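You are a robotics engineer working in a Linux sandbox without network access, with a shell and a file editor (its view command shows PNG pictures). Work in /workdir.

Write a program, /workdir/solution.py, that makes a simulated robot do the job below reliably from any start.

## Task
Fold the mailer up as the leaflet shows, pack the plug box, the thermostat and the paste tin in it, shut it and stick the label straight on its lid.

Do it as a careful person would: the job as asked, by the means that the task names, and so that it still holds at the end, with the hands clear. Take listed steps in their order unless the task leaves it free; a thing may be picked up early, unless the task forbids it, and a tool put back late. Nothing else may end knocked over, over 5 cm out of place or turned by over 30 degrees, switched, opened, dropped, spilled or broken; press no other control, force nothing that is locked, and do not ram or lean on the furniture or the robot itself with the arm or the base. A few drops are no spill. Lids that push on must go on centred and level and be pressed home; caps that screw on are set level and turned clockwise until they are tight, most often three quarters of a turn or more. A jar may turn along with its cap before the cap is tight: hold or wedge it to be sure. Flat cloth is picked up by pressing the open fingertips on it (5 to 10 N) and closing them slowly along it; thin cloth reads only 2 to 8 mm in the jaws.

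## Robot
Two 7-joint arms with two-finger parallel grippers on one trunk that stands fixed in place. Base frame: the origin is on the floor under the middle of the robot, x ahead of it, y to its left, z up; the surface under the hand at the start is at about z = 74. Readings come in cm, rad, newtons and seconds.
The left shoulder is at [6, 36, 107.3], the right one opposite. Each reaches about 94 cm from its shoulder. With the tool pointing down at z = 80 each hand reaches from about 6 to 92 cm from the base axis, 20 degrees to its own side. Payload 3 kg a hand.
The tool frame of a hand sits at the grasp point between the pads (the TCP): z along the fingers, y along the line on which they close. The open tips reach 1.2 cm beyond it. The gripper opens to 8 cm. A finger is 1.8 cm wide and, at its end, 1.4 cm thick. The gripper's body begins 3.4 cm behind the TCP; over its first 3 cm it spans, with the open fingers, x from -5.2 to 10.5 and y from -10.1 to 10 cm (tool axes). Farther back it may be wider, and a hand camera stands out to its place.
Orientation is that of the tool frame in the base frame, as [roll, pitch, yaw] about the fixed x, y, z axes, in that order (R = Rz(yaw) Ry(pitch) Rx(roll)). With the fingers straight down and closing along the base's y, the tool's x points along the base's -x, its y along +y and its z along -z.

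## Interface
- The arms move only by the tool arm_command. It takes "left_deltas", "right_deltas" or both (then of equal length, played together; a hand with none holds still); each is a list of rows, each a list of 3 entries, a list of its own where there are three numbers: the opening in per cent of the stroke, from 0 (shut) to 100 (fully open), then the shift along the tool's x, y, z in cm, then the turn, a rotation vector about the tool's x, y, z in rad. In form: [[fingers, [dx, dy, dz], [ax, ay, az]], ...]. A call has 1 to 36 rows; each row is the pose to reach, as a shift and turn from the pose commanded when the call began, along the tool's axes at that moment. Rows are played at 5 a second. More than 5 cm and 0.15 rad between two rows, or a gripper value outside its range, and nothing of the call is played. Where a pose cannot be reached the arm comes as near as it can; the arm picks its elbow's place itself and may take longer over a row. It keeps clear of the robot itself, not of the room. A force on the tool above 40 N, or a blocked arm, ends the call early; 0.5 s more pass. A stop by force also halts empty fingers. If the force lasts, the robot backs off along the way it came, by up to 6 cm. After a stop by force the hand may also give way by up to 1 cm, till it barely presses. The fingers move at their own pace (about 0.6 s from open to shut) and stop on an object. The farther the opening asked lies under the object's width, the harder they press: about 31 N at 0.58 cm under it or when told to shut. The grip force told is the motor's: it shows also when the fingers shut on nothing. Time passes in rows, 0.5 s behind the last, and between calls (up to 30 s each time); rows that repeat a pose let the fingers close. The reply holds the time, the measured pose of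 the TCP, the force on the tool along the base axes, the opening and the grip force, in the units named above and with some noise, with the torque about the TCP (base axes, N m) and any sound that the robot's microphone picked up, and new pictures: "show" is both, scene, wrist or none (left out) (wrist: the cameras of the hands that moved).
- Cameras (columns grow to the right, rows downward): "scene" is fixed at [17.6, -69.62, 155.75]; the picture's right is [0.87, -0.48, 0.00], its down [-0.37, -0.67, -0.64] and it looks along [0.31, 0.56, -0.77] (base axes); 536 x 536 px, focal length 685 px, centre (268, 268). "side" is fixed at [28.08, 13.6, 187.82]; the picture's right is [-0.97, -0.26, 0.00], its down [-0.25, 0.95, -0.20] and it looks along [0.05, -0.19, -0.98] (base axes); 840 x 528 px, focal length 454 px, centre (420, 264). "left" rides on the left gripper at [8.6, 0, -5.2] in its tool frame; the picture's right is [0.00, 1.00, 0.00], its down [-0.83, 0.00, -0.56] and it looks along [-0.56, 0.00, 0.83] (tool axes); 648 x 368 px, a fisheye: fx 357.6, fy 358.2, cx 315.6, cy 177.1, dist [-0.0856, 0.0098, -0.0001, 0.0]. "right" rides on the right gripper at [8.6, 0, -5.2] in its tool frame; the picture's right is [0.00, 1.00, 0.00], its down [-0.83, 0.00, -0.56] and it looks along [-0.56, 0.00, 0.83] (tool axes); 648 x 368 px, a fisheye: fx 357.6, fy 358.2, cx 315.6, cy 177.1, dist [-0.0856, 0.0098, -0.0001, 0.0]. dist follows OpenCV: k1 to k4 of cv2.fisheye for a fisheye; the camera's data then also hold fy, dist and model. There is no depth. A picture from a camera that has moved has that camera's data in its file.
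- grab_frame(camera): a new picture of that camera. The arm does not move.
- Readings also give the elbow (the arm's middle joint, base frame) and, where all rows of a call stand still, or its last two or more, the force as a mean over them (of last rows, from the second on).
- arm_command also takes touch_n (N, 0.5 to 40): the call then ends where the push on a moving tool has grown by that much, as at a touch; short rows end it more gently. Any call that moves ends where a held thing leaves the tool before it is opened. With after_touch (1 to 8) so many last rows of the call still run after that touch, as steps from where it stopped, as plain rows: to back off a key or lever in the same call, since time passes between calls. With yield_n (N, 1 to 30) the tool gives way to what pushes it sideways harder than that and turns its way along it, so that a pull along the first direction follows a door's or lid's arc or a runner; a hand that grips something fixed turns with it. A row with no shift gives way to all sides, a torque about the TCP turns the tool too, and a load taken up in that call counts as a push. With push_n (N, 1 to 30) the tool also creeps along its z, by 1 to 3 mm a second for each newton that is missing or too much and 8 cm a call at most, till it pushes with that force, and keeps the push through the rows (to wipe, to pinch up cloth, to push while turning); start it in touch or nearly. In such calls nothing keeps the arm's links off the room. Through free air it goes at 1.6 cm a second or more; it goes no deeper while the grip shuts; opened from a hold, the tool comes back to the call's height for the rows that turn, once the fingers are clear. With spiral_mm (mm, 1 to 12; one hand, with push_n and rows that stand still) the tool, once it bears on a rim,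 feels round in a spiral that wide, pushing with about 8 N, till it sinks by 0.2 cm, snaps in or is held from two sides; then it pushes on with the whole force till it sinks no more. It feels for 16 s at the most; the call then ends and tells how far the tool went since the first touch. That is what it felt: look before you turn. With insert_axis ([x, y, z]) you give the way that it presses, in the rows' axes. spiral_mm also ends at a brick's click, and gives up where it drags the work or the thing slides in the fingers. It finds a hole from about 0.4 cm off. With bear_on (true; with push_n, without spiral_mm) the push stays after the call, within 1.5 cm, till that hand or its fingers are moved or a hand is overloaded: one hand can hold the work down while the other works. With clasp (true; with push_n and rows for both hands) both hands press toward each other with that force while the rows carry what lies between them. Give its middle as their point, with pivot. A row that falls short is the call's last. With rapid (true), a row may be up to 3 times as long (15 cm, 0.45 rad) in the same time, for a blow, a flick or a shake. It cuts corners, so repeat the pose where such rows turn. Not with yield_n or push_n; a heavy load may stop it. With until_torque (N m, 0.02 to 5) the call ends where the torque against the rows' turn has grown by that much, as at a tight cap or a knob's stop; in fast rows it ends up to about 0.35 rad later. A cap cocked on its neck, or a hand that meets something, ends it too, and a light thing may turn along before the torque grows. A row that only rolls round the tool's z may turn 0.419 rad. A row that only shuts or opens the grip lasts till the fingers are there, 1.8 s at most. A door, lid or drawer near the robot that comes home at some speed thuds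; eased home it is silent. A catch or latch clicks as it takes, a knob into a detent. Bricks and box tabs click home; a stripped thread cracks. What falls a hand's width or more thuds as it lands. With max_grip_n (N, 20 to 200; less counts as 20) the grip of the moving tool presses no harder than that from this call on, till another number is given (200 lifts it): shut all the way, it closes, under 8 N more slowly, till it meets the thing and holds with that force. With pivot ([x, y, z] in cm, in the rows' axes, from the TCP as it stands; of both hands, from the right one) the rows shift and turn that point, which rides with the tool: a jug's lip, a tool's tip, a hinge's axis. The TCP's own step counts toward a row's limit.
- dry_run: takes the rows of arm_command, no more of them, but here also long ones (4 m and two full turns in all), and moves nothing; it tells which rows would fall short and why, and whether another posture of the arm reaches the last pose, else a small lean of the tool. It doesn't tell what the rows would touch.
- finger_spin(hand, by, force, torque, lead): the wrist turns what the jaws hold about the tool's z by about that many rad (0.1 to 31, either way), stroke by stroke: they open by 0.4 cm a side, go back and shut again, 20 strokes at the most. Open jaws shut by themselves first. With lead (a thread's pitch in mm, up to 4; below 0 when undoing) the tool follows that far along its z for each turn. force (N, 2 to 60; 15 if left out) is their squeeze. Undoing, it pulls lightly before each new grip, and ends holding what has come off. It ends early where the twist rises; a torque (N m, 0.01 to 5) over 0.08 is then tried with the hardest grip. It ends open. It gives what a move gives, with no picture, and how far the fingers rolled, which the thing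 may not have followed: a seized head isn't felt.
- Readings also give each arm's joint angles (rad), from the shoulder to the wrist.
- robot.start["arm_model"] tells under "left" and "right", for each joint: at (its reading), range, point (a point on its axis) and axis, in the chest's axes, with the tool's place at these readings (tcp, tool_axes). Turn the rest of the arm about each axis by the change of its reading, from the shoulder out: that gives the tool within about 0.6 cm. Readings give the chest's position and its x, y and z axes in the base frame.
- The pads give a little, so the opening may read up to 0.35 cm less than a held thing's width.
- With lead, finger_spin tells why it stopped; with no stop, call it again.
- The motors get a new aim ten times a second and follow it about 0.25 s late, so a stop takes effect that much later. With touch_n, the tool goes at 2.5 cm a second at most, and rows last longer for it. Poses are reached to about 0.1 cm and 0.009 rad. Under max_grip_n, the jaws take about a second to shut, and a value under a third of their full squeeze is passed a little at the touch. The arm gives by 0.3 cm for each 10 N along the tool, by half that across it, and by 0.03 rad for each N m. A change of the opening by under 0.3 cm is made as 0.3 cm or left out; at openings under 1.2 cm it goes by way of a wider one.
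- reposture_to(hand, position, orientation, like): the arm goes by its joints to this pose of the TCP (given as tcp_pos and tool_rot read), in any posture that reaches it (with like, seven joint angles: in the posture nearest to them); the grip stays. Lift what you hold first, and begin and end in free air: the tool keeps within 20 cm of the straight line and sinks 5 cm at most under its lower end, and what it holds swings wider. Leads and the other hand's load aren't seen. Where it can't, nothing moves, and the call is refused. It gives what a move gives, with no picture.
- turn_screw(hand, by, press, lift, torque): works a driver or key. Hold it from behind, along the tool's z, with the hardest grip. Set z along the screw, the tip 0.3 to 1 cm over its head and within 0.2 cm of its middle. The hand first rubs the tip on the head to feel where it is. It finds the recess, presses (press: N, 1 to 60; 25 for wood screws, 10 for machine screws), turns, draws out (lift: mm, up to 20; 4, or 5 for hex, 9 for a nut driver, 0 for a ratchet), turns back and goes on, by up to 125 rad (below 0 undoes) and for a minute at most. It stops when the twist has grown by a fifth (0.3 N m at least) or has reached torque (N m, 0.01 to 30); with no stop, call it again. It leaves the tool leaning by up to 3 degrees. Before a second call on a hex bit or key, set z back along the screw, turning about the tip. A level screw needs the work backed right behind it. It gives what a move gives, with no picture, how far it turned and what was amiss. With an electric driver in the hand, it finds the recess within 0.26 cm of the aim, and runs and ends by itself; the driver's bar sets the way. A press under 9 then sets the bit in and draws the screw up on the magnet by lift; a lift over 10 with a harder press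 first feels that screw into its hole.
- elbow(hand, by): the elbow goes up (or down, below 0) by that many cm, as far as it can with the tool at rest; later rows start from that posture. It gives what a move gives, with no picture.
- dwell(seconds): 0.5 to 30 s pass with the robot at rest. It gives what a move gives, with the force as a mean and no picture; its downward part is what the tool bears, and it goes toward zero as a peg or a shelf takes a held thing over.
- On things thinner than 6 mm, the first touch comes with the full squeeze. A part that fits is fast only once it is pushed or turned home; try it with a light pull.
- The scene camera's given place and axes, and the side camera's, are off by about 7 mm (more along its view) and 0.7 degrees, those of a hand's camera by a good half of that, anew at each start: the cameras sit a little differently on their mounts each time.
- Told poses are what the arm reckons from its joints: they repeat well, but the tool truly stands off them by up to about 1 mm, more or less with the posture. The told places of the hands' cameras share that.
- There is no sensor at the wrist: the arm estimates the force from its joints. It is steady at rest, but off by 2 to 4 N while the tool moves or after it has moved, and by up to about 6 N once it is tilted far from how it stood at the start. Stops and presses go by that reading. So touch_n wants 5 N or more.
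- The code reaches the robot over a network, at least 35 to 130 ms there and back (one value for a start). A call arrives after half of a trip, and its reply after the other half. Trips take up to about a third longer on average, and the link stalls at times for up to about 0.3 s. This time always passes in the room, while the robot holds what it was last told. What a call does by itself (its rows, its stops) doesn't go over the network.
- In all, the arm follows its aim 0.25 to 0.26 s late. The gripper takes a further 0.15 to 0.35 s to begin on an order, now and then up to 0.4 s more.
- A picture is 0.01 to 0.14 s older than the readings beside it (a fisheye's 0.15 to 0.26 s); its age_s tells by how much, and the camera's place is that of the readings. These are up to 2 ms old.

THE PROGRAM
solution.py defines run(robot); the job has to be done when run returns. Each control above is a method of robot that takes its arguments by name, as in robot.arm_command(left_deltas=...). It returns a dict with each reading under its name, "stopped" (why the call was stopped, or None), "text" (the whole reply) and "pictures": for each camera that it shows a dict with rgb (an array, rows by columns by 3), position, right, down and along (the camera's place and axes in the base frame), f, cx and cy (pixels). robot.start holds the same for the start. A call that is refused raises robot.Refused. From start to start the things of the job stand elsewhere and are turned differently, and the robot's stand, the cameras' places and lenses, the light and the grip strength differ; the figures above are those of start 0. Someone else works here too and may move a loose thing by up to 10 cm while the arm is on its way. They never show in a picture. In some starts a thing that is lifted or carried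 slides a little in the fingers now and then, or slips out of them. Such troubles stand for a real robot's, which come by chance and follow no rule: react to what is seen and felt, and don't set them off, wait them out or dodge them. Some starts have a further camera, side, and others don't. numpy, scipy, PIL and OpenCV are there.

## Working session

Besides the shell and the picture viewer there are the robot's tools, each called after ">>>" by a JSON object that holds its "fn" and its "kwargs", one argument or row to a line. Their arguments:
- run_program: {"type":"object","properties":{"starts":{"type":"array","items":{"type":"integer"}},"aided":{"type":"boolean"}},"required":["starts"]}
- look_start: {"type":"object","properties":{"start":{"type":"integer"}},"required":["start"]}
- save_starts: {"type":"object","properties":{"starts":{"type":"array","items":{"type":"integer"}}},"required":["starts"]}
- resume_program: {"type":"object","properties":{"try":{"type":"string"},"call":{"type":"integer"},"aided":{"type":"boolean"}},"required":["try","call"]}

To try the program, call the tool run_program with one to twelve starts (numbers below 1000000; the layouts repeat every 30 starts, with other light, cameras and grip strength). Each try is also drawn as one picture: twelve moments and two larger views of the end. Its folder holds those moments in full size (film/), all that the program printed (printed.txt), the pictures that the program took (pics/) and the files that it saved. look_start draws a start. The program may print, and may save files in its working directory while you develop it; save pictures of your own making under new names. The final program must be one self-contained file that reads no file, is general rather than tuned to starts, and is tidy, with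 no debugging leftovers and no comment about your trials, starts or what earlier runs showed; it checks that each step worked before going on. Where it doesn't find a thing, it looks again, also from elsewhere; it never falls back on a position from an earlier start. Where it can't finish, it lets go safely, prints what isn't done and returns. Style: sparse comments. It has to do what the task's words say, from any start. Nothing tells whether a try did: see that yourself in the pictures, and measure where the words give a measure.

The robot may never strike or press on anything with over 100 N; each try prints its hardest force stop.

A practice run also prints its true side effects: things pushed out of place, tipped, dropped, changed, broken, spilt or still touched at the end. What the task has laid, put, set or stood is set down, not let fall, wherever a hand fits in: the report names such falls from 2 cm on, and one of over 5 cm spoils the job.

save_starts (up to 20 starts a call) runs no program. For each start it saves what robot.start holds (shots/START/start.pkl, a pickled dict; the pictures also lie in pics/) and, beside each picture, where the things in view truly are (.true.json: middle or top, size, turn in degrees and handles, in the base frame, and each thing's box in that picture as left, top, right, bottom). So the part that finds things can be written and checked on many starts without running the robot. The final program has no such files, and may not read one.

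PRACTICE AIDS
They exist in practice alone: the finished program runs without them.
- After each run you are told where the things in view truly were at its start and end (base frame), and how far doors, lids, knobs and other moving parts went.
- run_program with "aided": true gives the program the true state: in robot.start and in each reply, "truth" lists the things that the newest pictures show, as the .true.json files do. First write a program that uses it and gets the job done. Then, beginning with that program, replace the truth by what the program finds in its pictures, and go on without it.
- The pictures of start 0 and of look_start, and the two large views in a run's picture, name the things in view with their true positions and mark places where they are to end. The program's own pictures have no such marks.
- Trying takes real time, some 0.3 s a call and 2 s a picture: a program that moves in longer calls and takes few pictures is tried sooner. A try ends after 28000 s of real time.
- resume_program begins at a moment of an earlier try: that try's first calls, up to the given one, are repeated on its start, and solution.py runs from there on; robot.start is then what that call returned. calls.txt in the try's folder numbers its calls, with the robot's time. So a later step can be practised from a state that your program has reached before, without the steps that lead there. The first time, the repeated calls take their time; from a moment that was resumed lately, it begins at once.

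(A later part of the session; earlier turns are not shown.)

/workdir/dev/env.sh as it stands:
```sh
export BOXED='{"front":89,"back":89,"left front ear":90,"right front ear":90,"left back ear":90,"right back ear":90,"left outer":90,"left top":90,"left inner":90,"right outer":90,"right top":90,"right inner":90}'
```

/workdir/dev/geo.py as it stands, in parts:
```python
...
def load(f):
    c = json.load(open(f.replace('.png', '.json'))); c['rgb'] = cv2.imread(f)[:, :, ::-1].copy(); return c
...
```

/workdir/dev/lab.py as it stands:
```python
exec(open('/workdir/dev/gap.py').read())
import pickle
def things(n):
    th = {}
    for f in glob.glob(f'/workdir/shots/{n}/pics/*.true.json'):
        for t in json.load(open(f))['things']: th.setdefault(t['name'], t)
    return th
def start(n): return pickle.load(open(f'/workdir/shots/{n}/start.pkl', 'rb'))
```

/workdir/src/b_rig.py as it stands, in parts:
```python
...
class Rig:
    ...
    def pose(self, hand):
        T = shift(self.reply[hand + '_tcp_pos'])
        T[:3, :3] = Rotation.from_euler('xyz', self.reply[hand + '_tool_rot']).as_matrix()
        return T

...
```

```bash
cd /workdir; for f in h1 h2 h4 h7 h8 h9 h10 l2 l3 m1 g1 g4 g5 g6; do echo "#### $f"; cat dev/$f.py; done
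```

```text
#### h1

def run(robot):
    J = Aided(robot); rig = J.rig; J.regain('right')
    if MOCK:
        J.grasp = pinch('right', 6.5, 0); rig.travel('right', [J.front_pose(74)], 92, 0); rig.rest('left')
    J.slide(on_table(52, 8, -90)); J.sync('slid', ['front'])
    J.set_front(); J.sync('set', ['front'])
    J.fold_front_ear('left'); J.sync('LFE', ['left front ear'])
    J.fold_back_ear('left'); J.sync('LBE', ['left back ear'])
    J.lift_side('left'); J.sync('LS', ['left outer'])
#### h2

def run(robot):
    J = Aided(robot); rig = J.rig; J.regain('right')
    if MOCK:
        J.grasp = pinch('right'); rig.travel('right', [J.front_pose(90)], 92, 0); rig.rest('left')
    J.fold_back_ear('left'); J.sync('LBE', ['left back ear'])
    J.lift_side('left'); J.sync('LS', ['left outer'])
    J.change_hands(); J.sync('changed', ['front'])
    J.fold_front_ear('right'); J.sync('RFE', ['right front ear'])
    J.fold_back_ear('right'); J.sync('RBE', ['right back ear'])
    J.lift_side('right'); J.sync('RS', ['right outer'])
#### h4

def run(robot):
    J = Aided(robot); rig = J.rig; J.regain('left')
    if MOCK:
        J.grasp = pinch('left'); rig.travel('left', [J.front_pose(90)], 92, 0); rig.rest('right')
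    J.raise_back('right')
    J.pin_walls('left'); print(np.degrees(rotvec(inv(J.box @ tool(vec(0, 0, 0), -EZ, -EX)) @ rig.pose('left'))))
    J.let_go('right'); J.sync('free', ['front', 'back', 'right back ear'])
    J.roll_side('right')
    J.let_go('right', 70); J.sync('done', ['front', 'back', 'right inner'])
#### h7

def run(robot):
    J = Aided(robot); rig = J.rig; J.holder = None; rig.strained = {'left'}
    J.sync('resume', ['front', 'back'])
    rig.go('right', [shift(0, 0, 6) @ rig.aim['right']])
    rig.relax('left'); rig.go('left', [shift(0, 0, 4) @ rig.aim['left']]); rig.rest('left')
    J.sync('free', ['front', 'back', 'left back ear', 'left front ear'])
    J.hold_box('right')
    J.roll_side('left')
    rig.relax('right'); rig.go('right', [shift(0, 0, 4) @ rig.aim['right']]); rig.rest('right')
    J.sync('box', ['front', 'back', 'left inner', 'lid'])
    for name in ITEMS:
        J.pack(name, 'left')
        J.sync(name, ['lid'])
        T = truth(rig, ('left',))
        for n in ITEMS:
            if n in T: print(n, apply(inv(J.box), T[n]['centre']), T[n].get('tilt'))
#### h8

def run(robot):
    J = Aided(robot); rig = J.rig; J.holder = None; rig.strained = {'right'}
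    J.sync('resume', ['front', 'back'])
    rig.go('left', [shift(0, 0, 4) @ rig.aim['left']])
    rig.relax('right'); rig.go('right', [shift(0, 0, 4) @ rig.aim['right']]); rig.rest('right')
    J.sync('box', ['front', 'back', 'left inner', 'lid'])
    for name in ITEMS:
        J.pack(name, 'left')
        J.sync(name, ['lid'])
        T = truth(rig, ('left',))
        for n in ITEMS:
            if n in T: print(n, apply(inv(J.box), T[n]['centre']), T[n].get('tilt'))
#### h9

def run(robot):
    J = Aided(robot); rig = J.rig; J.holder = None
    J.sync('resume', ['lid'])
    rig.rest('left'); J.hold_box('left', 9, -11, 4); J.sync('held'); J.fold_wing('right'); rig.rest('right'); J.unhand('left')
    J.hold_box('right', 9, -11, 4); J.sync('held'); J.fold_wing('left'); J.fold_tuck('left'); rig.rest('left'); J.unhand('right')
    J.sync('ready', ['lid', 'tuck'])
    J.enter_wings(); rig.rest('left')
    J.sync('wings', ['lid', 'tuck'])
    J.enter_tuck('right')
#### h10

def run(robot):
    J = Aided(robot); rig = J.rig; J.holder = None
    J.sync('resume', ['lid'])
    J.hold_rim('left'); J.sync('held', ['lid'])
    J.shut_lid('right'); rig.rest('right'); J.unhand('left'); J.sync('end', ['lid', 'tuck'])
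#### l2

TAB, LABEL = 3.8, 11.4
def tab_fork(tab, main, opening, out=0):
    z = vec(0, cos(75), -sin(75))
    edge = vec(2.4, LABEL / 2 - (LABEL - TAB) * cos(main) - TAB * cos(tab) - out, (LABEL - TAB) * sin(main) + TAB * sin(tab))
    return with_pad(tool(vec(0, 0, 0), z, EX), -EY, 0, edge + np.interp(tab, (0, 60), (0.8, 1.7)) * z, opening)

def run(robot):
    J = Aided(robot); rig = J.rig; h = 'right'
    def tell(tag, F=None, cams=('right', 'side', 'left', 'scene')):
        T = {}
        for c in cams:
            for t in robot.grab_frame(camera=c)['truth']: T.setdefault(t['name'], t)
            if 'label' in T and tag != 'start': break
        t = T.get('label')
        if t and F is not None: print(tag, apply(inv(F), t['centre']), 'yaw %.1f' % (t['yaw'] - yaw_of(F)), 'tilt', t['tilt'], np.array(t['foot_top_z']) - F[2, 3], 'F', rig.force(h), rig.width(h), rig.reply['right_grasp_force'], ''.join(SOUNDS)); SOUNDS.clear()
        return T
    B = J.box = on_table(52.85, 6.95, -93.9)
    if MOCK: J.folds.update(KNOWN, lid=90, tuck=90, **{'left wing': 90, 'right wing': 90}); rig.rest('left'); rig.rest('right')
    T = tell('start'); L = shift(T['label']['centre']) @ turn(EZ, T['label']['yaw'])
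    at = lambda F, *a: (F @ tab_fork(*a)[0], a[2])
    way = [at(L, a, 0, np.interp(a, (25, 75), (100, 18))) for a in span(-6, 75, 3)]
    first = at(L, -6, 0, 100, 1)
    rig.travel(h, [back_off(first[0], 5), first[0]] + [P for P, _ in way], 95, 100)
    rig.go(h, [first, way[0]], step=0.5)
    rig.go(h, way, step=0.15)
    rig.go(h, [at(L, 75, 0, 0)], step=0.25, max_grip_n=200); rig.grip(h, 0); tell('shut', L)
    rig.go(h, [at(L, 75, b, 0) for b in span(0, 30, 3)]); tell('peel', L)
    rig.go(h, [shift(0, 0, 9) @ at(L, 75, 40, 0)[0]], step=0.5); tell('off', L)
    G = B @ shift(2, 0.16, 6.8)
    lay = [at(G, 75, b, 0) for b in span(50, 0, 3)]
    top = shift(B[:3, :3] @ vec(0, 1, 0)) @ at(G, 75, 77, 0)[0]
    rig.go(h, [shift(0, 0, 3) @ top], step=2); tell('above', G)
    rig.go(h, [top], step=0.5); tell('touch', G)
    rig.go(h, lay[:1], step=0.3); tell('50', G)
    rig.go(h, lay[:12]); tell('18', G)
    rig.go(h, lay[11:16]); tell('6', G)
    d = vec(cos(150), sin(150), 0); P = B @ tool(vec(-0.7, 4.2, 6.8), -d * sin(35) - EZ * cos(35), d, at=(0.9, 0, TIP))
    rig.travel('left', [shift(B[:3, :3] @ vec(-12, 0, 8)) @ P, shift(0, 0, 1) @ P], 92, 0)
    rig.go('left', [shift(0, 0, 1) @ P], step=1.5); tell('near', G, ('left',))
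    print(rig.touch('left', [shift(0, 0, -0.8) @ P], 0.1), apply(inv(B) @ rig.pose('left'), (0.9, 0, TIP)))
    rig.bear('left', 8); tell('pinned', G, ('left',)); print(apply(inv(B) @ rig.pose('left'), (0.9, 0, TIP)), rig.force('left'))
    rig.go(h, [at(G, 75, 6, 25)], step=0.25); tell('open', G)
    rig.go(h, [shift(B[:3, :3] @ vec(0, -1.5, 1)) @ rig.aim[h]], step=0.2); tell('out', G)
    rig.go(h, [shift(B[:3, :3] @ vec(0, -2, 5)) @ rig.aim[h]], step=0.5); tell('up', G)
    rig.rest(h); rig.relax('left'); tell('end', G, ('left',))
#### l3

PART = 3.8
def label_fork(tab, middle, opening, lap, x=2.0):
    """In the label's frame: the fork with its near pad behind the tab, while the two hinges stand at these angles."""
    z = vec(0, cos(70), -sin(70))
    edge = vec(x, PART * (0.5 - cos(middle) - cos(tab)), PART * (sin(middle) + sin(tab)))
    return with_pad(tool(vec(0, 0, 0), z, EX), -EY, 0, edge + lap * z, opening)

def run(robot):
    J = Aided(robot); rig = J.rig; h = 'right'
    def tell(tag, F=None, cams=('right', 'side', 'left', 'scene')):
        T = {}
        for c in cams:
            for t in robot.grab_frame(camera=c)['truth']: T.setdefault(t['name'], t)
            if 'label' in T and tag != 'start': break
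        t = T.get('label')
        if t and F is not None: print(tag, apply(inv(F), t['centre']), 'yaw %.1f' % (t['yaw'] - yaw_of(F)), 'tilt', t['tilt'], np.array(t['foot_top_z']) - F[2, 3], rig.width(h), ''.join(SOUNDS)); SOUNDS.clear()
        return T
    B = J.box = on_table(52.85, 6.95, -93.9)
    T = tell('start'); L = shift(T['label']['centre']) @ turn(EZ, T['label']['yaw'])
    at = lambda F, *a: (F @ label_fork(*a)[0], a[2])
    M = L @ shift(0, 0, 0.25)
    way = [at(M, a, 0, np.interp(a, (35, 70), (100, 18)), np.interp(a, (0, 45), (1.7, 1.3))) for a in span(-8, 70, 3)]
    first = M @ shift(0, -0.6, 0) @ inv(M) @ way[0][0]
    rig.travel(h, [back_off(first, 5), first] + [P for P, _ in way], 95, 100)
    rig.go(h, [first, way[0]], step=0.5)
    rig.go(h, way, step=0.2); tell('70', L)
    rig.grip(h, 0, max_grip_n=20); tell('shut', L)
    rig.grip(h, 0, max_grip_n=200); tell('hard', L); print(rig.reply['right_grasp_force'])
    rig.go(h, [shift(L[:3, :3] @ vec(0, 1.5, 3)) @ rig.aim[h], shift(L[:3, :3] @ vec(0, 4, 12)) @ rig.aim[h]], step=0.5); tell('off', L)
    G = B @ shift(2, 0.16, 6.8); down = at(G, 70, 15, 0, 2.0)[0]
    lay = [G @ shift(0, y, z) @ inv(G) @ down for y, z in ((5.5, 9), (5.5, 6.3), (3.2, 5.4), (1.2, 3), (0.3, 1.2), (0, 0))]
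    rig.go(h, lay[:1], step=2); rig.go(h, lay[1:], step=0.3); tell('0', G)
    d = vec(cos(150), sin(150), 0); P = B @ tool(vec(-0.5, 4.0, 6.8), -d * sin(35) - EZ * cos(35), d, at=(0.9, 0, TIP))
    rig.travel('left', [shift(B[:3, :3] @ vec(-12, 0, 8)) @ P, shift(0, 0, 1) @ P], 92, 0)
    rig.go('left', [shift(0, 0, 1) @ P], step=1.5)
    for z in (0.6, 0.0, -0.15, -0.3, -0.5):
        rig.go('left', [shift(0, 0, z) @ P], step=0.1); rig.wait(0.6); F = rig.force('left')[2]
        rig.go('left', [shift(0, 0, 1) @ P], step=0.3)
        rig.go(h, [shift(B[:3, :3] @ vec(0, 2.6, 4.6)) @ down], step=0.2); tell('z%.2f F%.1f' % (z, F), G)
        rig.go(h, [down], step=0.2)
    rig.go(h, [shift(B[:3, :3] @ vec(0, 2.6, 4.6)) @ down], step=0.3); tell('lift', G, ('left',))
    rig.go(h, [shift(B[:3, :3] @ vec(0, 3.6, 6.6)) @ down], step=0.3); tell('lift', G, ('left',)); print(rig.force(h))
    rig.go(h, [shift(B[:3, :3] @ vec(0, 5, 9)) @ down], step=0.3); tell('lift', G, ('left',)); print(rig.force(h))
#### m1

def run(robot):
    J = Aided(robot); rig = J.rig; J.holder = None
    B = J.sync('start'); QUIET.extend(HANDS)
    def both(f, **k): rig.play({h: rig.rows(h, f(h), **k) for h in HANDS})
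    for z, speed, goal in ((0.1, 0.5, on_table(54, 8, -83)), (0.2, 1.2, on_table(54, 12, -123)), (-0.1, 1.2, on_table(52, 6, -90))):
        C = {h: tool(vec(12 * SIDE[h] - 2, 4, z), -EZ, SIDE[h] * EX, at=(0, 0, TIP)) for h in HANDS}
        for h in HANDS: rig.travel(h, [shift(0, 0, 2) @ B @ C[h], B @ C[h]], 78 if z != 0.1 else 88, 0)
        both(lambda h: [shift(0, 0, 0.5) @ B @ C[h]], step=1); both(lambda h: [B @ C[h]], step=0.1)
        rig.play({h: [(W @ C[h], 0) for W in between(B, goal, speed, 2.5 * speed)] for h in HANDS}); print(rig.force('left'), rig.force('right'))
        both(lambda h: [shift(0, 0, 2) @ rig.aim[h]]); print(goal[:2, 3], yaw_of(goal))
        if MOCK: J.box = goal
        B = J.sync('pressed')
    C = {'right': tool(vec(15.75, 7.75, 0.05), -EZ, EX, at=(0, 0, TIP)), 'left': tool(vec(-15.75, -7.75, 0.05), -EZ, -EX, at=(0, 0, TIP))}
    out = {h: shift(0.6 * SIDE[h], 0.6 * SIDE[h], 0) @ C[h] for h in HANDS}; QUIET.clear()
    for h in HANDS:
        rig.travel(h, [shift(0, 0, 2) @ B @ out[h], B @ C[h]], 78, 0)
    both(lambda h: [shift(0, 0, 0.5) @ B @ out[h]], step=1); both(lambda h: [B @ out[h], B @ C[h]], step=0.1); J.sync('caged')
    for goal in (on_table(54, 12, -83), on_table(54, 14, -140), on_table(46, 12, -80), on_table(54, 5, -90)):
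        way = between(B, goal, 1, 2.5)
        rig.play({h: [(W @ C[h], 0) for W in way] for h in HANDS}); B = goal; print(goal[:2, 3], yaw_of(goal)); J.sync('moved')
#### g1

def run(robot):
    J = Aided(robot); rig = J.rig
    for name, x in (('thermostat', 66), ('paste tin', 57), ('plug box', 46)): J.park(name, x, 54)
    B = J.sync(); x = 2.8; H = B @ shift(0, -HALF_Y, 0)
    rig.travel('right', [H @ lifter(x, -7.1, 4, 0, 1)], 90, 0)
    J.hold_down('left', H @ tool(vec(-1, 8.2, CARD), vec(0, -sin(20), -cos(20)), EY, at=(.9, 0, TIP)))
    for k in range(4):
        try: J.raise_flap('right', B @ shift(0, -HALF_Y, 0), WALL, x, 1); B = J.sync(); break
        except Stopped as e:
            print(str(e)[:90]); insist(lambda: rig.go('right', [shift(-.5 * B[:3, 1] + .5 * EZ) @ rig.aim['right']], step=.5)); insist(lambda: rig.press('left', 16, 10, bear_on=True)); B = J.sync()
    assert J.folds['front'] > 25
    G = pinch(x); P = B @ front_at(58) @ G
    rig.go('right', [(back_off(P, 4), 80)], step=2); rig.go('right', [P], step=1)
    rig.grip('right', 0); J.note('pinch')
    rig.go('left', [shift(0, 0, 8) @ rig.aim['left']]); rig.rest('left'); B = J.sync()
    rig.go('right', [B @ front_at(b) @ G for b in span(58, 126, 4)]); J.note(126)
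    rig.wait(6)
    rig.go('right', [B @ front_at(b) @ G for b in span(126, 70, 4)]); J.note('back')
    for z, a in ((3, 62), (11, 55), (11, 50)):
        rig.go('right', [shift(0, 0, z) @ B @ front_at(a) @ G], step=1); rig.wait(1); J.note((z, a), ['front', 'back', 'lid'])
    C = on_table(52, 10, -90)
    rig.go('right', [shift(0, 0, 11) @ C @ front_at(50) @ G], step=2); rig.go('right', [shift(0, 0, 3) @ C @ front_at(62) @ G, C @ front_at(70) @ G], step=1); J.note('down')
#### g4

def run(robot):
    J = Aided(robot); rig = J.rig; hand = J.holder = 'right'; J.grasp = pinch(6.5, 1); J.box = on_table(51.3, 10, -108)
    def tipped(first, last, down):
        way = []
        for tip in span(first, last, 4):
            wall = np.interp(tip, (0, 70, 100, 140), (88, 95, 103, 131))
            floor = shift(0, 0, -down) @ J.box @ turn(-EX, tip, PANELS['back'][1])
            way.append(J.front_pose(wall - tip, floor))
        return way
    for a, b in ((100, 70), (70, 0)):
        rig.go(hand, tipped(a, b, -0.5 if b else 0)); J.note(b, ['back', 'front'])
    rig.wait(5); J.note('5s', ['back', 'front'])
#### g5

def run(robot):
    J = Aided(robot); rig = J.rig; B = J.sync('free', ['front', 'back'])
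    P = B @ tool(vec(9, -2.2, CARD), -EZ, EY, at=(0, 0, TIP)); J.hold_down('right', P, 20, 0)
    J.take_front('left', -7.6); J.note('pinched'); rig.relax("right"); rig.go("right", [shift(0,0,6) @ rig.aim["right"], shift(6 * EZ + 10 * B[:3, 0]) @ rig.aim["right"]]); J.bend_front(92)
    B = J.sync('sync', ['front', 'back'])
    n = 'right front ear'
    way = sweep_way(J, n, (13.4, -10.3), [(-12, -10, 20, -100), (138, -10, 28, -90)])
    rig.travel('right', [shift(5 * B[:3, 0] + 2 * EZ) @ way[0]] + way, 88, 0); rig.go('right', way[:1], step=1.5); rig.go('right', way, step=.8); J.note('ear', [n]); rig.wait(5)
    rig.go('right', way[::-1][:15], step=1.5); rig.go('right', [shift(9 * B[:3, 0] + 4 * EZ) @ rig.aim['right']]); J.sync('free', [n, 'back'])
    n = 'right back ear'
    way = sweep_way(J, n, (13.9, 10.9), [(-8, -12, 39, -138), (15, -15, 39, -135), (45, -30, 32, -122), (90, -25, 28, -105), (138, -20, 30, -95)])
    out = shift(5 * B[:3, 0] + 2 * EZ) @ way[0]
    rig.go('right', [shift(3 * B[:3, 0] + 4 * EZ) @ out, out]); rig.go('right', way[:1], step=1)
    for a, b in ((0, 9), (8, 15), (14, 21), (20, 99)):
        rig.go('right', way[a:b], step=.8); J.note('ear', [n, 'back'])
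    rig.wait(5)
    rig.go('right', way[::-1][:7], step=1.5); rig.go('right', [shift(5 * B[:3, 0]) @ rig.aim['right'], shift(10 * B[:3, 0] + 3 * EZ) @ rig.aim['right']]); J.sync('free', [n, 'back'])
#### g6

def roller(x, z, lean, opening, y=-.5):
    return tool(vec(x, y, z), vec(-sin(lean), 0, -cos(lean)), -EY, at=(0, opening / 25 + 1.45, TIP)), opening
def run(robot):
    J = Aided(robot); rig = J.rig; J.regain('left', ['front', 'back']); B = J.box
    n = 'right back ear'
    way = sweep_way(J, n, (13.4, 9.4), [(10, -5, 32, -188), (45, -30, 34, -160), (80, -45, 37, -140), (138, -45, 32, -108)])
    out = shift(5 * B[:3, 0] + 2 * EZ) @ way[0]
    rig.go('right', [shift(3 * B[:3, 0] + 4 * EZ) @ out, out]); rig.go('right', way[:1], step=1)
    for a, b in ((0, 9), (8, 15), (14, 99)):
        rig.go('right', way[a:b], step=.8); J.note('ear', [n, 'back'])
    rig.wait(5)
    rig.go('right', way[::-1][:7], step=1.5); rig.go('right', [shift(5 * B[:3, 0]) @ rig.aim['right'], shift(12 * B[:3, 0] + 3 * EZ) @ rig.aim['right']]); B = J.sync('free', [n, 'back'])
    W = lambda *a: (B @ roller(*a)[0], a[3]); N = ['right outer', 'right top', 'right inner', n, 'back']
    P0 = rig.aim['left']; rolled = lambda a: B @ turn(-EY, a, (-HALF_X, 0, 0)) @ inv(B) @ P0
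    rig.go('right', [W(26, 9, 40, 0), W(26, 4.5, 40, 0)])
    rig.go('left', [rolled(a) for a in span(0, 12, 2)]); J.note('rolled', N)
    rig.go('right', [W(21, 4.5, 40, 0)], step=.6)
    rig.play({'left': [(rolled(a), 0) for a in span(12, 0, 1.5)], 'right': [W(x, 4.5, 40, 0) for x in np.linspace(21, 20.5, 9)]}); J.note('under', N)
    for part in ([(18.6, 7.5, 37, 0), (16.8, 9.1, 34, 0)], [(14.5, 10.2, 31, 0), (12.2, 10.8, 28, 0)], [(9.5, 10.7, 25, 20), (7.2, 10, 20, 40)], [(5.3, 8.6, 15, 55)], [(4.4, 7, 10, 60)], [(4.3, 5, 5, 60)], [(4.4, 2.8, 0, 60)]):
        rig.go('right', [W(*p) for p in part], step=.5); J.note(part[-1][:2], N)
```

View /workdir/pics/layouts.png

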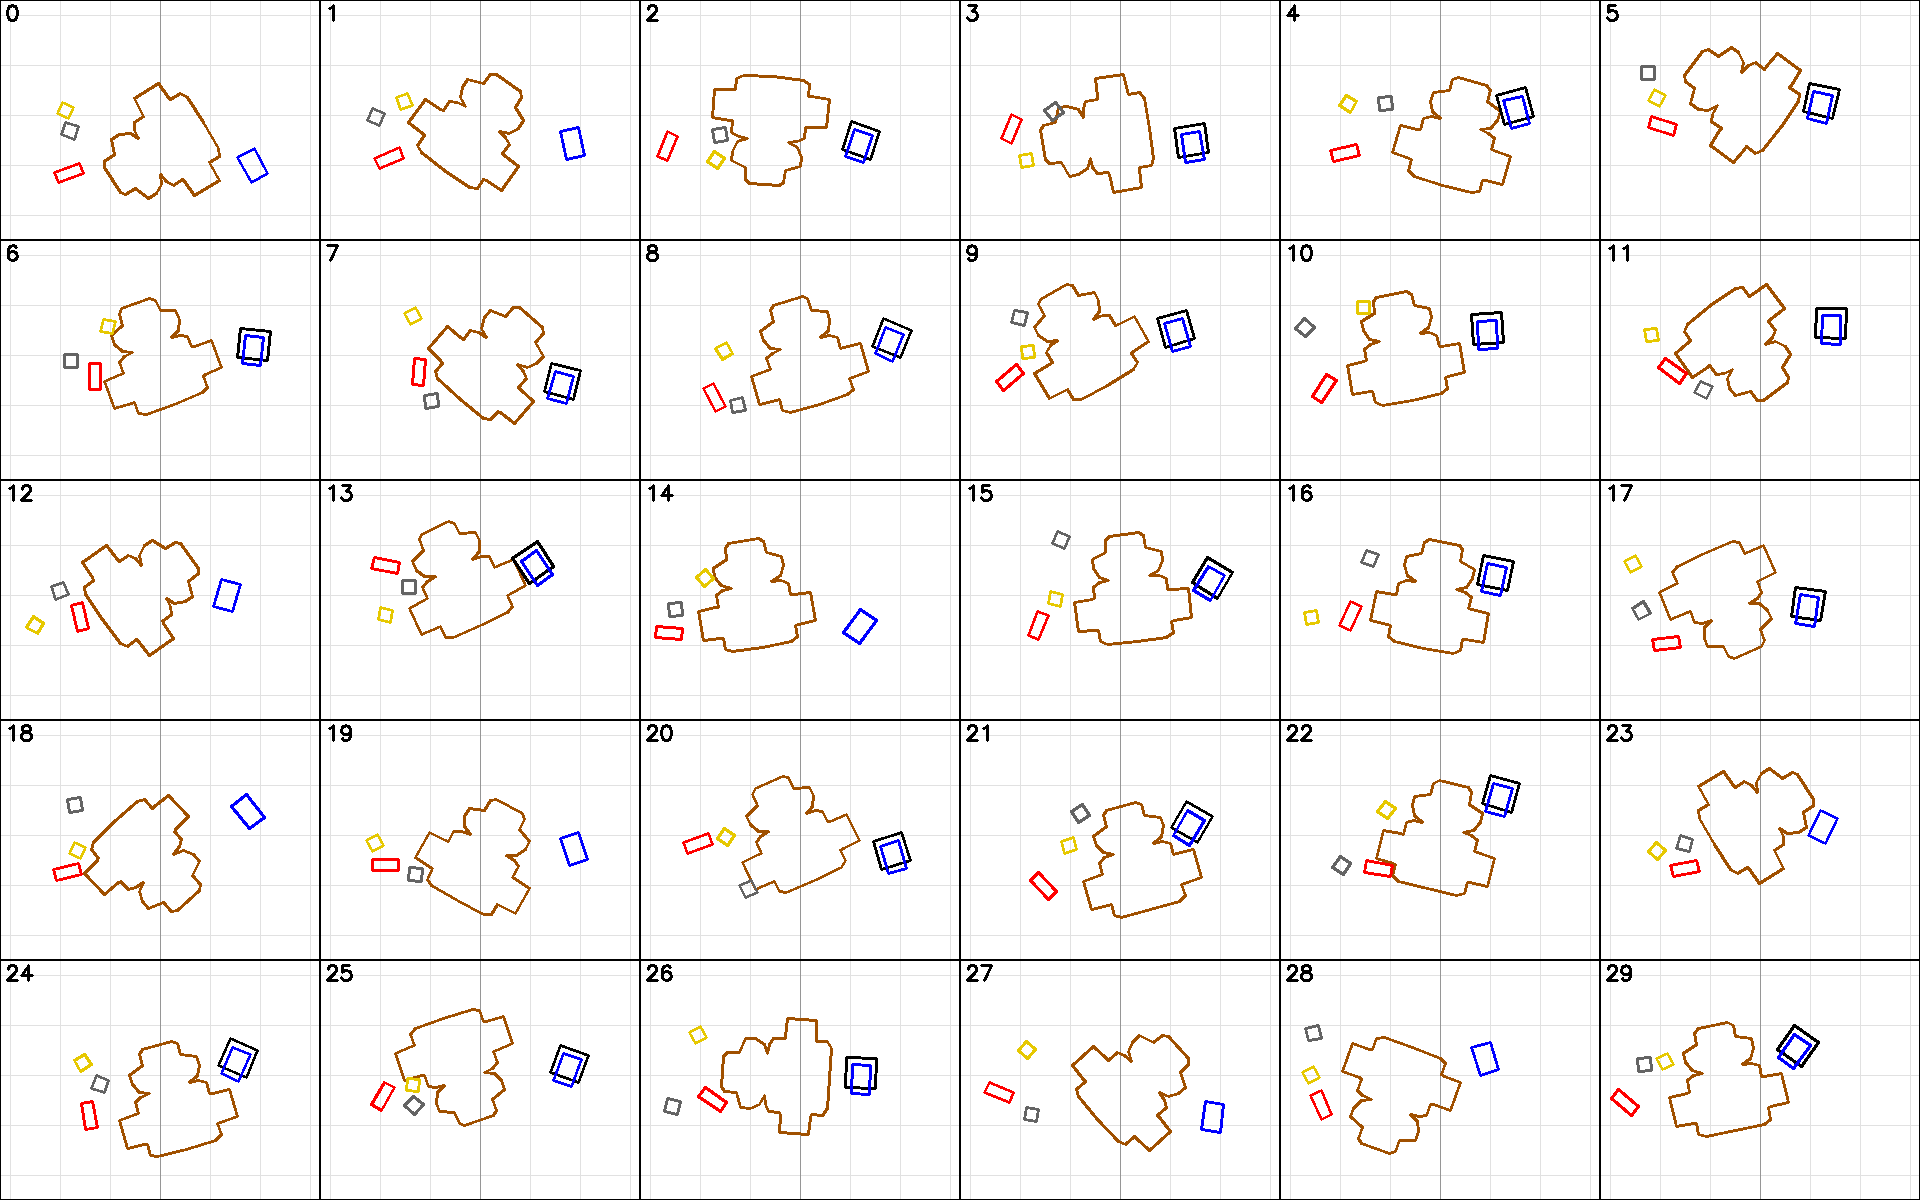

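```bash
cd /workdir; ls shots/15/pics; cat shots/15/pics/000_side.true.json | python -c "
import json,sys
d=json.load(sys.stdin); print(d.keys())
for t in d['things']: print(t)
" | cut -c1-330 | head -40; cat shots/15/pics/000_left.json; python - <<'E'
import cv2, numpy as np
rows=[]
for n in (15,3):
    ims=[cv2.imread(f'/workdir/shots/{n}/pics/000_{c}.png') for c in ('scene','side','left','right')]
    w=np.vstack(ims[2:]); w=cv2.resize(w,(472,536)); s=np.vstack([ims[1],np.zeros((8,840,3),np.uint8)])
    rows.append(np.hstack([ims[0],s,w]))
cv2.imwrite('/workdir/pics/ov.png',np.vstack(rows))
E
```

```text
000_left.json
000_left.png
000_left.true.json
000_right.json
000_right.png
000_right.true.json
000_scene.json
000_scene.png
000_scene.true.json
000_side.json
000_side.png
000_side.true.json
dict_keys(['time_s', 'things'])
{'name': 'mailer', 'centre': [54.0, -5.3, 74.1], 'size': [18.6, 12.3, 0.3], 'yaw': -83.0, 'tilt': 0, 'foot_top_z': [74.0, 74.3], 'box': [419, 258, 561, 388]}
{'name': 'plug box', 'centre': [47.8, 32.7, 74.9], 'size': [10.5, 4.5, 1.8], 'yaw': -22.0, 'tilt': 0, 'foot_top_z': [74.0, 75.8], 'box': [251, 172, 322, 226]}
{'name': 'mailer inside', 'top': [54.4, -5.3, 74.3], 'size': [14.2, 9.6], 'yaw': -83.0}
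{'name': 'thermostat', 'centre': [82.0, 23.6, 76.2], 'size': [5.2, 5.2, 4.4], 'yaw': 160.0, 'tilt': 0, 'foot_top_z': [74.0, 78.3], 'box': [449, 68, 480, 98]}
{'name': 'paste tin', 'centre': [58.5, 25.8, 75.2], 'size': [4.9, 4.9, 2.5], 'yaw': 167.0, 'tilt': 0, 'foot_top_z': [74.0, 76.5], 'box': [346, 161, 376, 194]}
{'name': 'label', 'centre': [64.7, -35.7, 81.5], 'size': [7.6, 11.4, 0.0], 'yaw': -121.0, 'tilt': 0, 'foot_top_z': [81.4, 81.6]}
{'name': 'label feeder', 'centre': [66.9, -37.0, 77.7], 'size': [12.0, 11.8, 7.5], 'yaw': -121.0, 'tilt': 0, 'foot_top_z': [74.0, 81.5]}
{'name': 'mailer left inner wall', 'centre': [51.6, 14.3, 74.1], 'handles': [[51.4, 16.7, 74.1]], 'moves': 'turns', 'axis': [0.99, 0.12, 0.0], 'pivot': [52.0, 11.1, 74.1], 'now': 0.0, 'shut_open': [90.0, 0.0], 'box': [352, 217, 423, 295]}
{'name': 'mailer right inner wall', 'centre': [56.4, -24.9, 74.1], 'handles': [[56.7, -27.3, 74.1]], 'moves': 'turns', 'axis': [-0.99, -0.12, 0.0], 'pivot': [56.0, -21.7, 74.1], 'now': 0.0, 'shut_open': [90.0, 0.0], 'box': [560, 349, 606, 434]}
{'name': 'mailer right wall top', 'centre': [56.0, -21.4, 74.1], 'moves': 'turns', 'axis': [-0.99, -0.12, 0.0], 'pivot': [55.9, -21.0, 74.1], 'now': 0.0, 'shut_open': [90.0, 0.0], 'box': [557, 347, 599, 413]}
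{'name': 'mailer right outer wall', 'centre': [55.5, -17.8, 74.1], 'moves': 'turns', 'axis': [-0.99, -0.12, 0.0], 'pivot': [55.1, -14.6, 74.1], 'now': 0.0, 'shut_open': [90.0, 0.0], 'box': [519, 322, 597, 413]}
{'name': 'mailer right back ear', 'centre': [64.6, -15.9, 74.1], 'handles': [[64.5, -18.1, 74.1]], 'moves': 'turns', 'axis': [-0.99, -0.12, 0.0], 'pivot': [64.5, -13.1, 74.1], 'now': 0.0, 'shut_open': [90.0, 0.0], 'box': [560, 289, 605, 338]}
{'name': 'mailer left wall top', 'centre': [52.1, 10.8, 74.1], 'moves': 'turns', 'axis': [0.99, 0.12, 0.0], 'pivot': [52.1, 10.4, 74.1], 'now': 0.0, 'shut_open': [90.0, 0.0], 'box': [383, 236, 427, 297]}
{'name': 'mailer left outer wall', 'centre': [52.5, 7.2, 74.1], 'moves': 'turns', 'axis': [0.99, 0.12, 0.0], 'pivot': [52.9, 4.0, 74.1], 'now': 0.0, 'shut_open': [90.0, 0.0], 'box': [384, 236, 462, 321]}
{'name': 'mailer right front ear', 'centre': [46.2, -18.1, 74.1], 'handles': [[46.9, -20.2, 74.1]], 'moves': 'turns', 'axis': [-0.99, -0.12, 0.0], 'pivot': [45.7, -15.4, 74.1], 'now': -0.0, 'shut_open': [90.0, 0.0], 'box': [496, 388, 547, 434]}
{'name': 'mailer right lid wing', 'centre': [73.9, -13.6, 74.1], 'handles': [[75.4, -15.8, 74.1]], 'moves': 'turns', 'axis': [-0.99, -0.12, 0.0], 'pivot': [73.3, -11.2, 74.1], 'now': 0.0, 'shut_open': [90.0, 0.0], 'box': [577, 229, 635, 287]}
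{"position": [44.44, 27.36, 110.55], "right": [-0.0004, 1.0, -0.0004], "down": [0.8279, 0.0005, 0.561], "along": [0.561, -0.0001, -0.8279], "f": 357.6, "cx": 315.6, "cy": 177.1, "fy": 358.2, "dist": [-0.0856, 0.0098, -0.0001, 0.0], "model": "fisheye", "age_s": 0.238}
```

View /workdir/pics/ov.png

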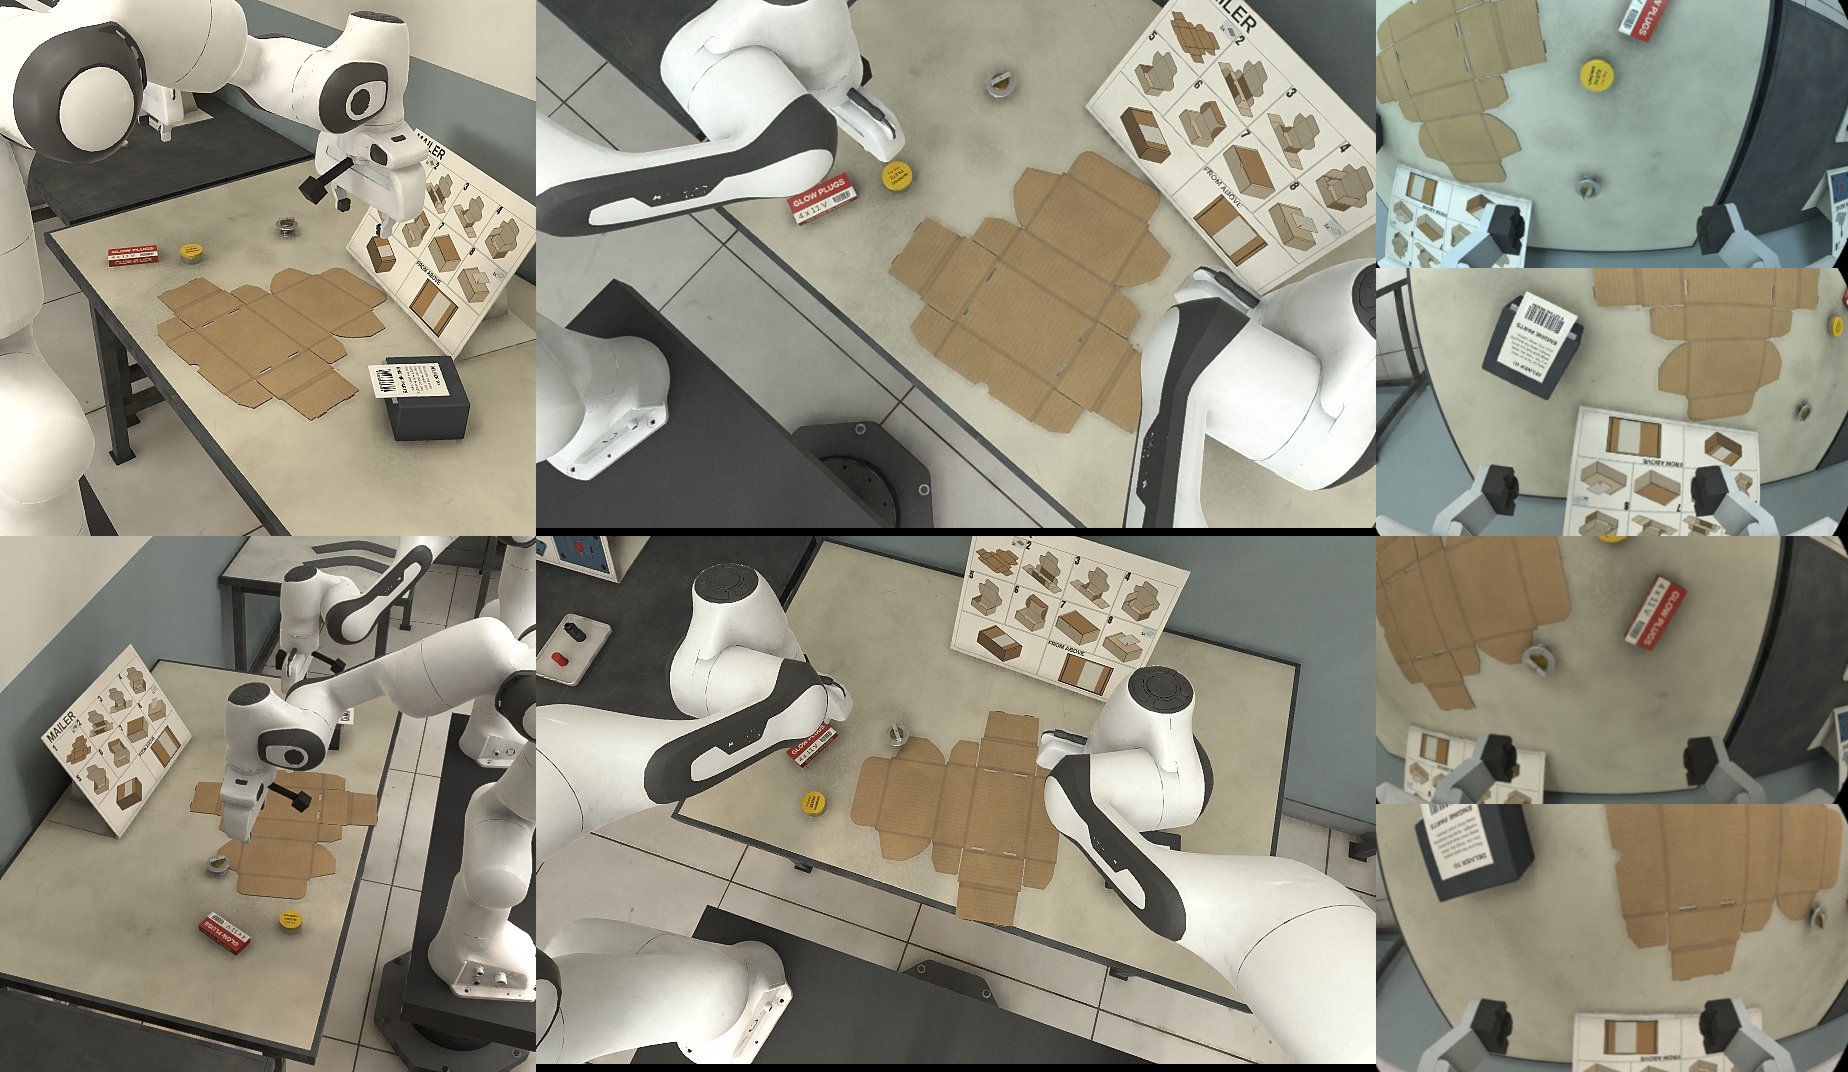

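```bash
cd /workdir; cat dev/gap.py; python - <<'E'
exec(open('/workdir/dev/lab.py').read())
exec(open('/workdir/dev/geo.py').read())
import collections
S=collections.defaultdict(set)
for n in range(30):
    for k,t in things(n).items():
        if 'size' in t: S[k].add(tuple(t['size']))
for k,v in S.items(): print(k,v)
ims=[]
for n in range(30):
    im=cv2.imread(f'/workdir/shots/{n}/pics/000_right.png')[190:368,200:648]
    cv2.putText(im,str(n),(2,20),0,.8,(0,0,255),2); ims.append(im)
cv2.imwrite('pics/leaf.png',np.vstack([np.hstack(ims[i:i+4]) for i in range(0,28,4)]))
E
```

```text
import glob, json, os, numpy as np
for f in sorted(glob.glob('/workdir/src/[a-y]_*.py')): exec(open(f).read())
np.set_printoptions(suppress=True, precision=2, linewidth=200)
BOX = json.loads(open('/workdir/dev/env.sh').read().split("'")[1])
def gaps(tag, Tg, folds, limit=0.6):
    T, g = Tg; F = panel_frames({**BOX, **folds}); B = hand_boxes(g); out = []
    for n, P in FACES.items():
        Q = apply(inv(T) @ F[n], np.vstack([P, P + (0, 0, CARD)]))
        for k, b in (('+f', B[:3]), ('-f', B[3:6]), ('body', B[6:])):
            d = box_distance(Q, b).min()
            if d < limit: out.append('%s:%s %.2f' % (k, n, d))
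    print(tag, T[:3, 3], 'g%.0f' % g, ' | '.join(out))
mailer {(18.6, 12.3, 0.3)}
plug box {(10.5, 4.5, 1.8)}
mailer inside {(14.2, 9.6)}
thermostat {(5.2, 5.2, 4.4)}
paste tin {(4.9, 4.9, 2.5)}
label {(7.6, 11.4, 0.0)}
label feeder {(12.0, 11.8, 7.5)}
```

View /workdir/pics/leaf.png

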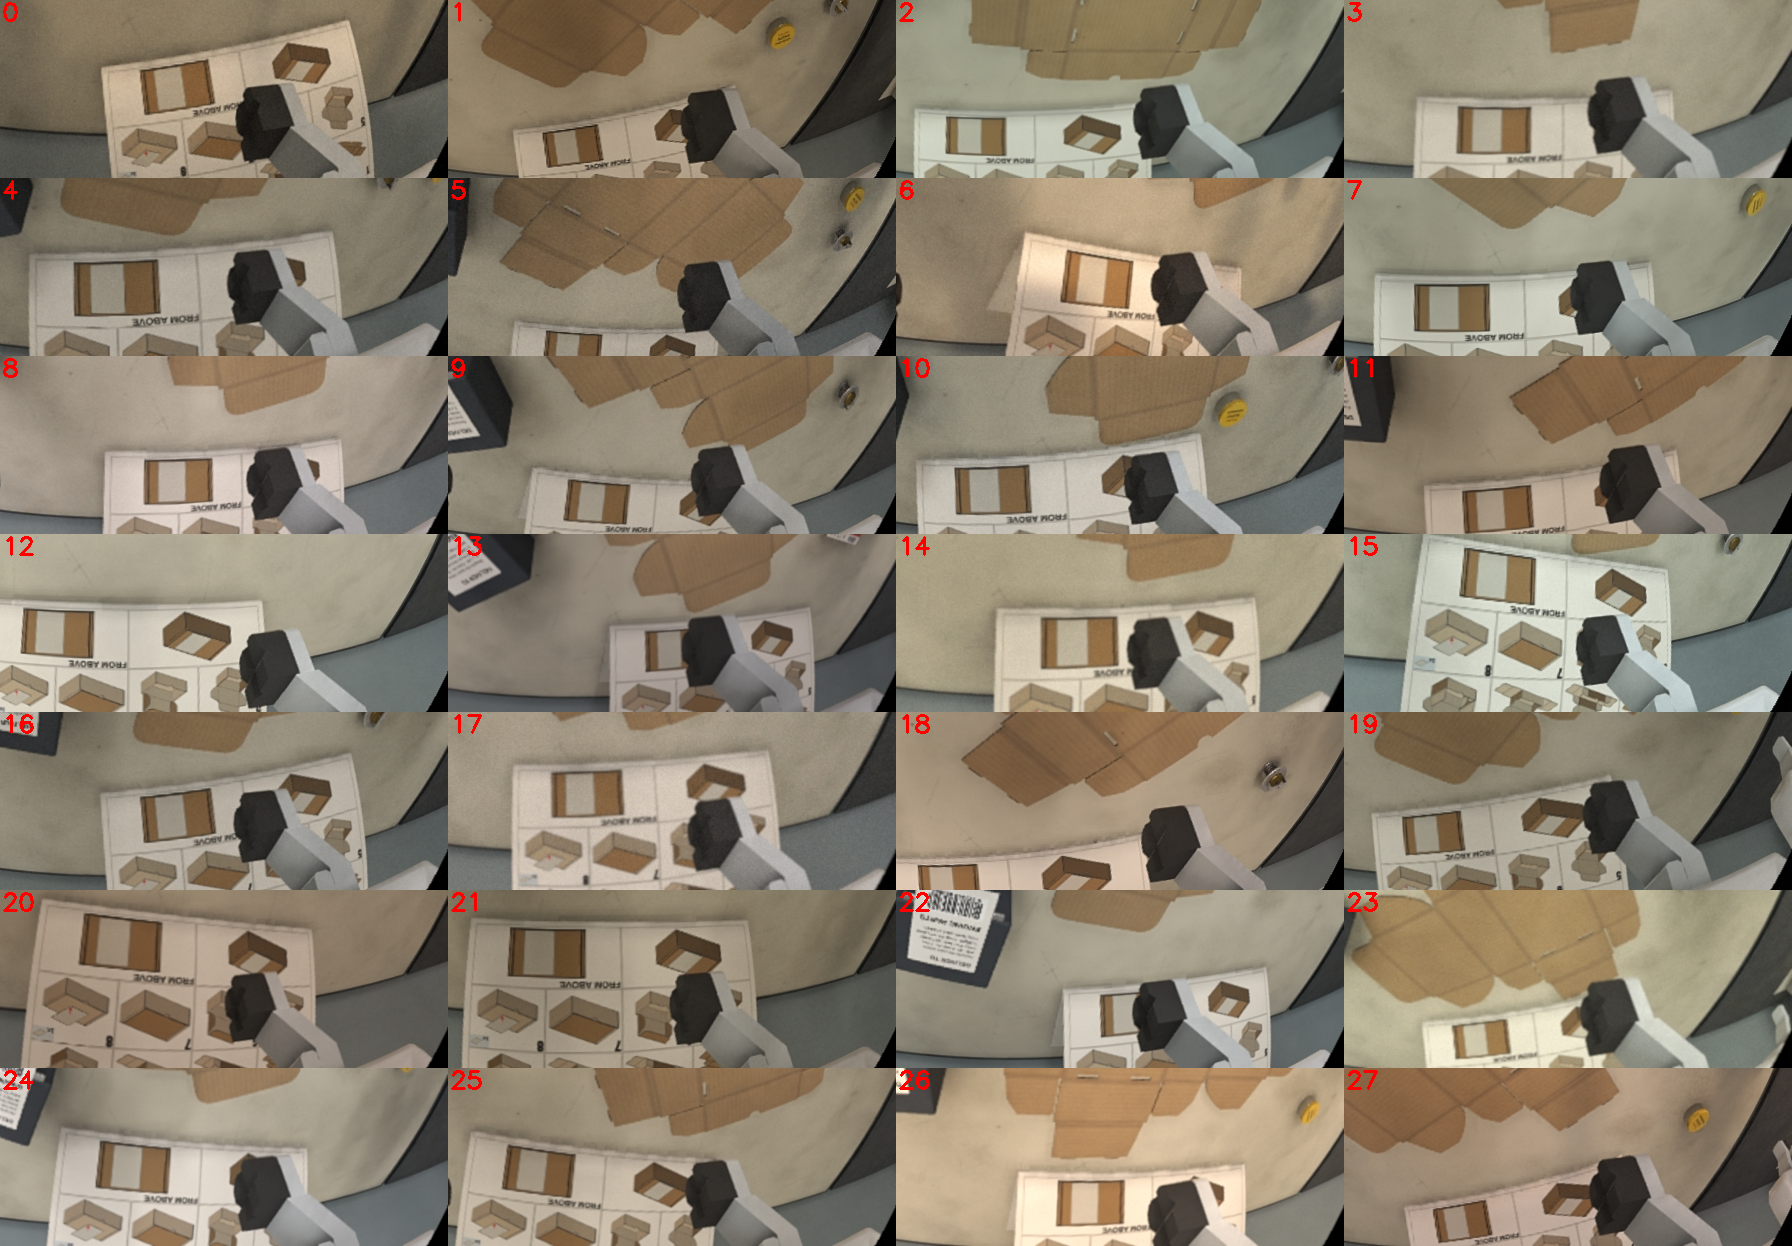

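```bash
cd /workdir
ls runs | tail -5; for r in 052 074 077; do d=$(ls -d runs/${r}_*); ls $d; tail -2 $d/calls.txt | cut -c1-150; stat -c '%y %n' $d/printed.txt $d/resume.pkl 2>/dev/null; ls $d/pics | wc -l; done; python - <<'E'
exec(open('/workdir/dev/lab.py').read())
s=start(15); print(s.keys()); print(s['pictures']['left'].keys()); print(s['arm_model']['left'])
E
```

```text
085_start15
086_start15
087_start15
088_start15
089_start15
calls.txt
film
film.png
pics
printed.txt
resume.pkl
solution.py
176 367.1 s arm_command
177 367.2 s grab_frame
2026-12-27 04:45:56.932947006 +0000 runs/052_start15/printed.txt
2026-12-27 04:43:05.290355890 +0000 runs/052_start15/resume.pkl
50
calls.txt
film
film.png
pics
printed.txt
resume.pkl
solution.py
290 513.2 s grab_frame
291 515.2 s arm_command
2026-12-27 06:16:53.810341414 +0000 runs/074_start15/printed.txt
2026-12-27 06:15:52.564435014 +0000 runs/074_start15/resume.pkl
46
calls.txt
film
film.png
pics
printed.txt
resume.pkl
solution.py
448 834.4 s dwell
449 834.5 s grab_frame
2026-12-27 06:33:26.805182744 +0000 runs/077_start15/printed.txt
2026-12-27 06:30:03.578071380 +0000 runs/077_start15/resume.pkl
80
dict_keys(['stopped', 'text', 'clock', 'left_tcp_pos', 'left_tool_rot', 'left_wrist_force', 'left_torque', 'left_grip_width', 'left_grasp_force', 'left_joint angles', 'left_elbow', 'right_tcp_pos', 'right_tool_rot', 'right_wrist_force', 'right_torque', 'right_grip_width', 'right_grasp_force', 'right_joint angles', 'right_elbow', 'chest position', 'chest axes', 'pictures', 'arm_model'])
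dict_keys(['position', 'right', 'down', 'along', 'f', 'cx', 'cy', 'fy', 'dist', 'model', 'age_s', 'rgb'])
{'at': [0.08831, -0.1885, 0.09058, 2.32775, 0.0199, 1.00217, 0.16668], 'range': [[-2.86234, 2.86234], [-1.72788, 1.72788], [-2.86234, 2.86234], [0.10472, 3.03687], [-2.86234, 2.86234], [-0.57596, 3.12414], [-3.64774, 2.07694]], 'point': [[6.0, 36.0, 0.0], [6.0, 36.0, 0.0], [0.1, 36.52, 31.04], [8.08, 35.07, 32.58], [44.33, 28.81, 18.84], [44.33, 28.81, 18.84], [53.01, 27.35, 8.13]], 'axis': [[0.0, 0.0, -1.0], [0.0882, 0.9961, 0.0], [0.1866, -0.0165, -0.9823], [0.1764, 0.9842, 0.017], [-0.8307, 0.1396, 0.5389], [0.1658, 0.9862, 0.0002], [0.0004, -0.0002, 1.0]], 'slides': [False, False, False, False, False, False, False], 'tcp': [53.0, 27.35, -1.87], 'tool_axes': [[-1.0, -0.0001, 0.0004], [-0.0001, 1.0, 0.0002], [-0.0004, 0.0002, -1.0]]}
```

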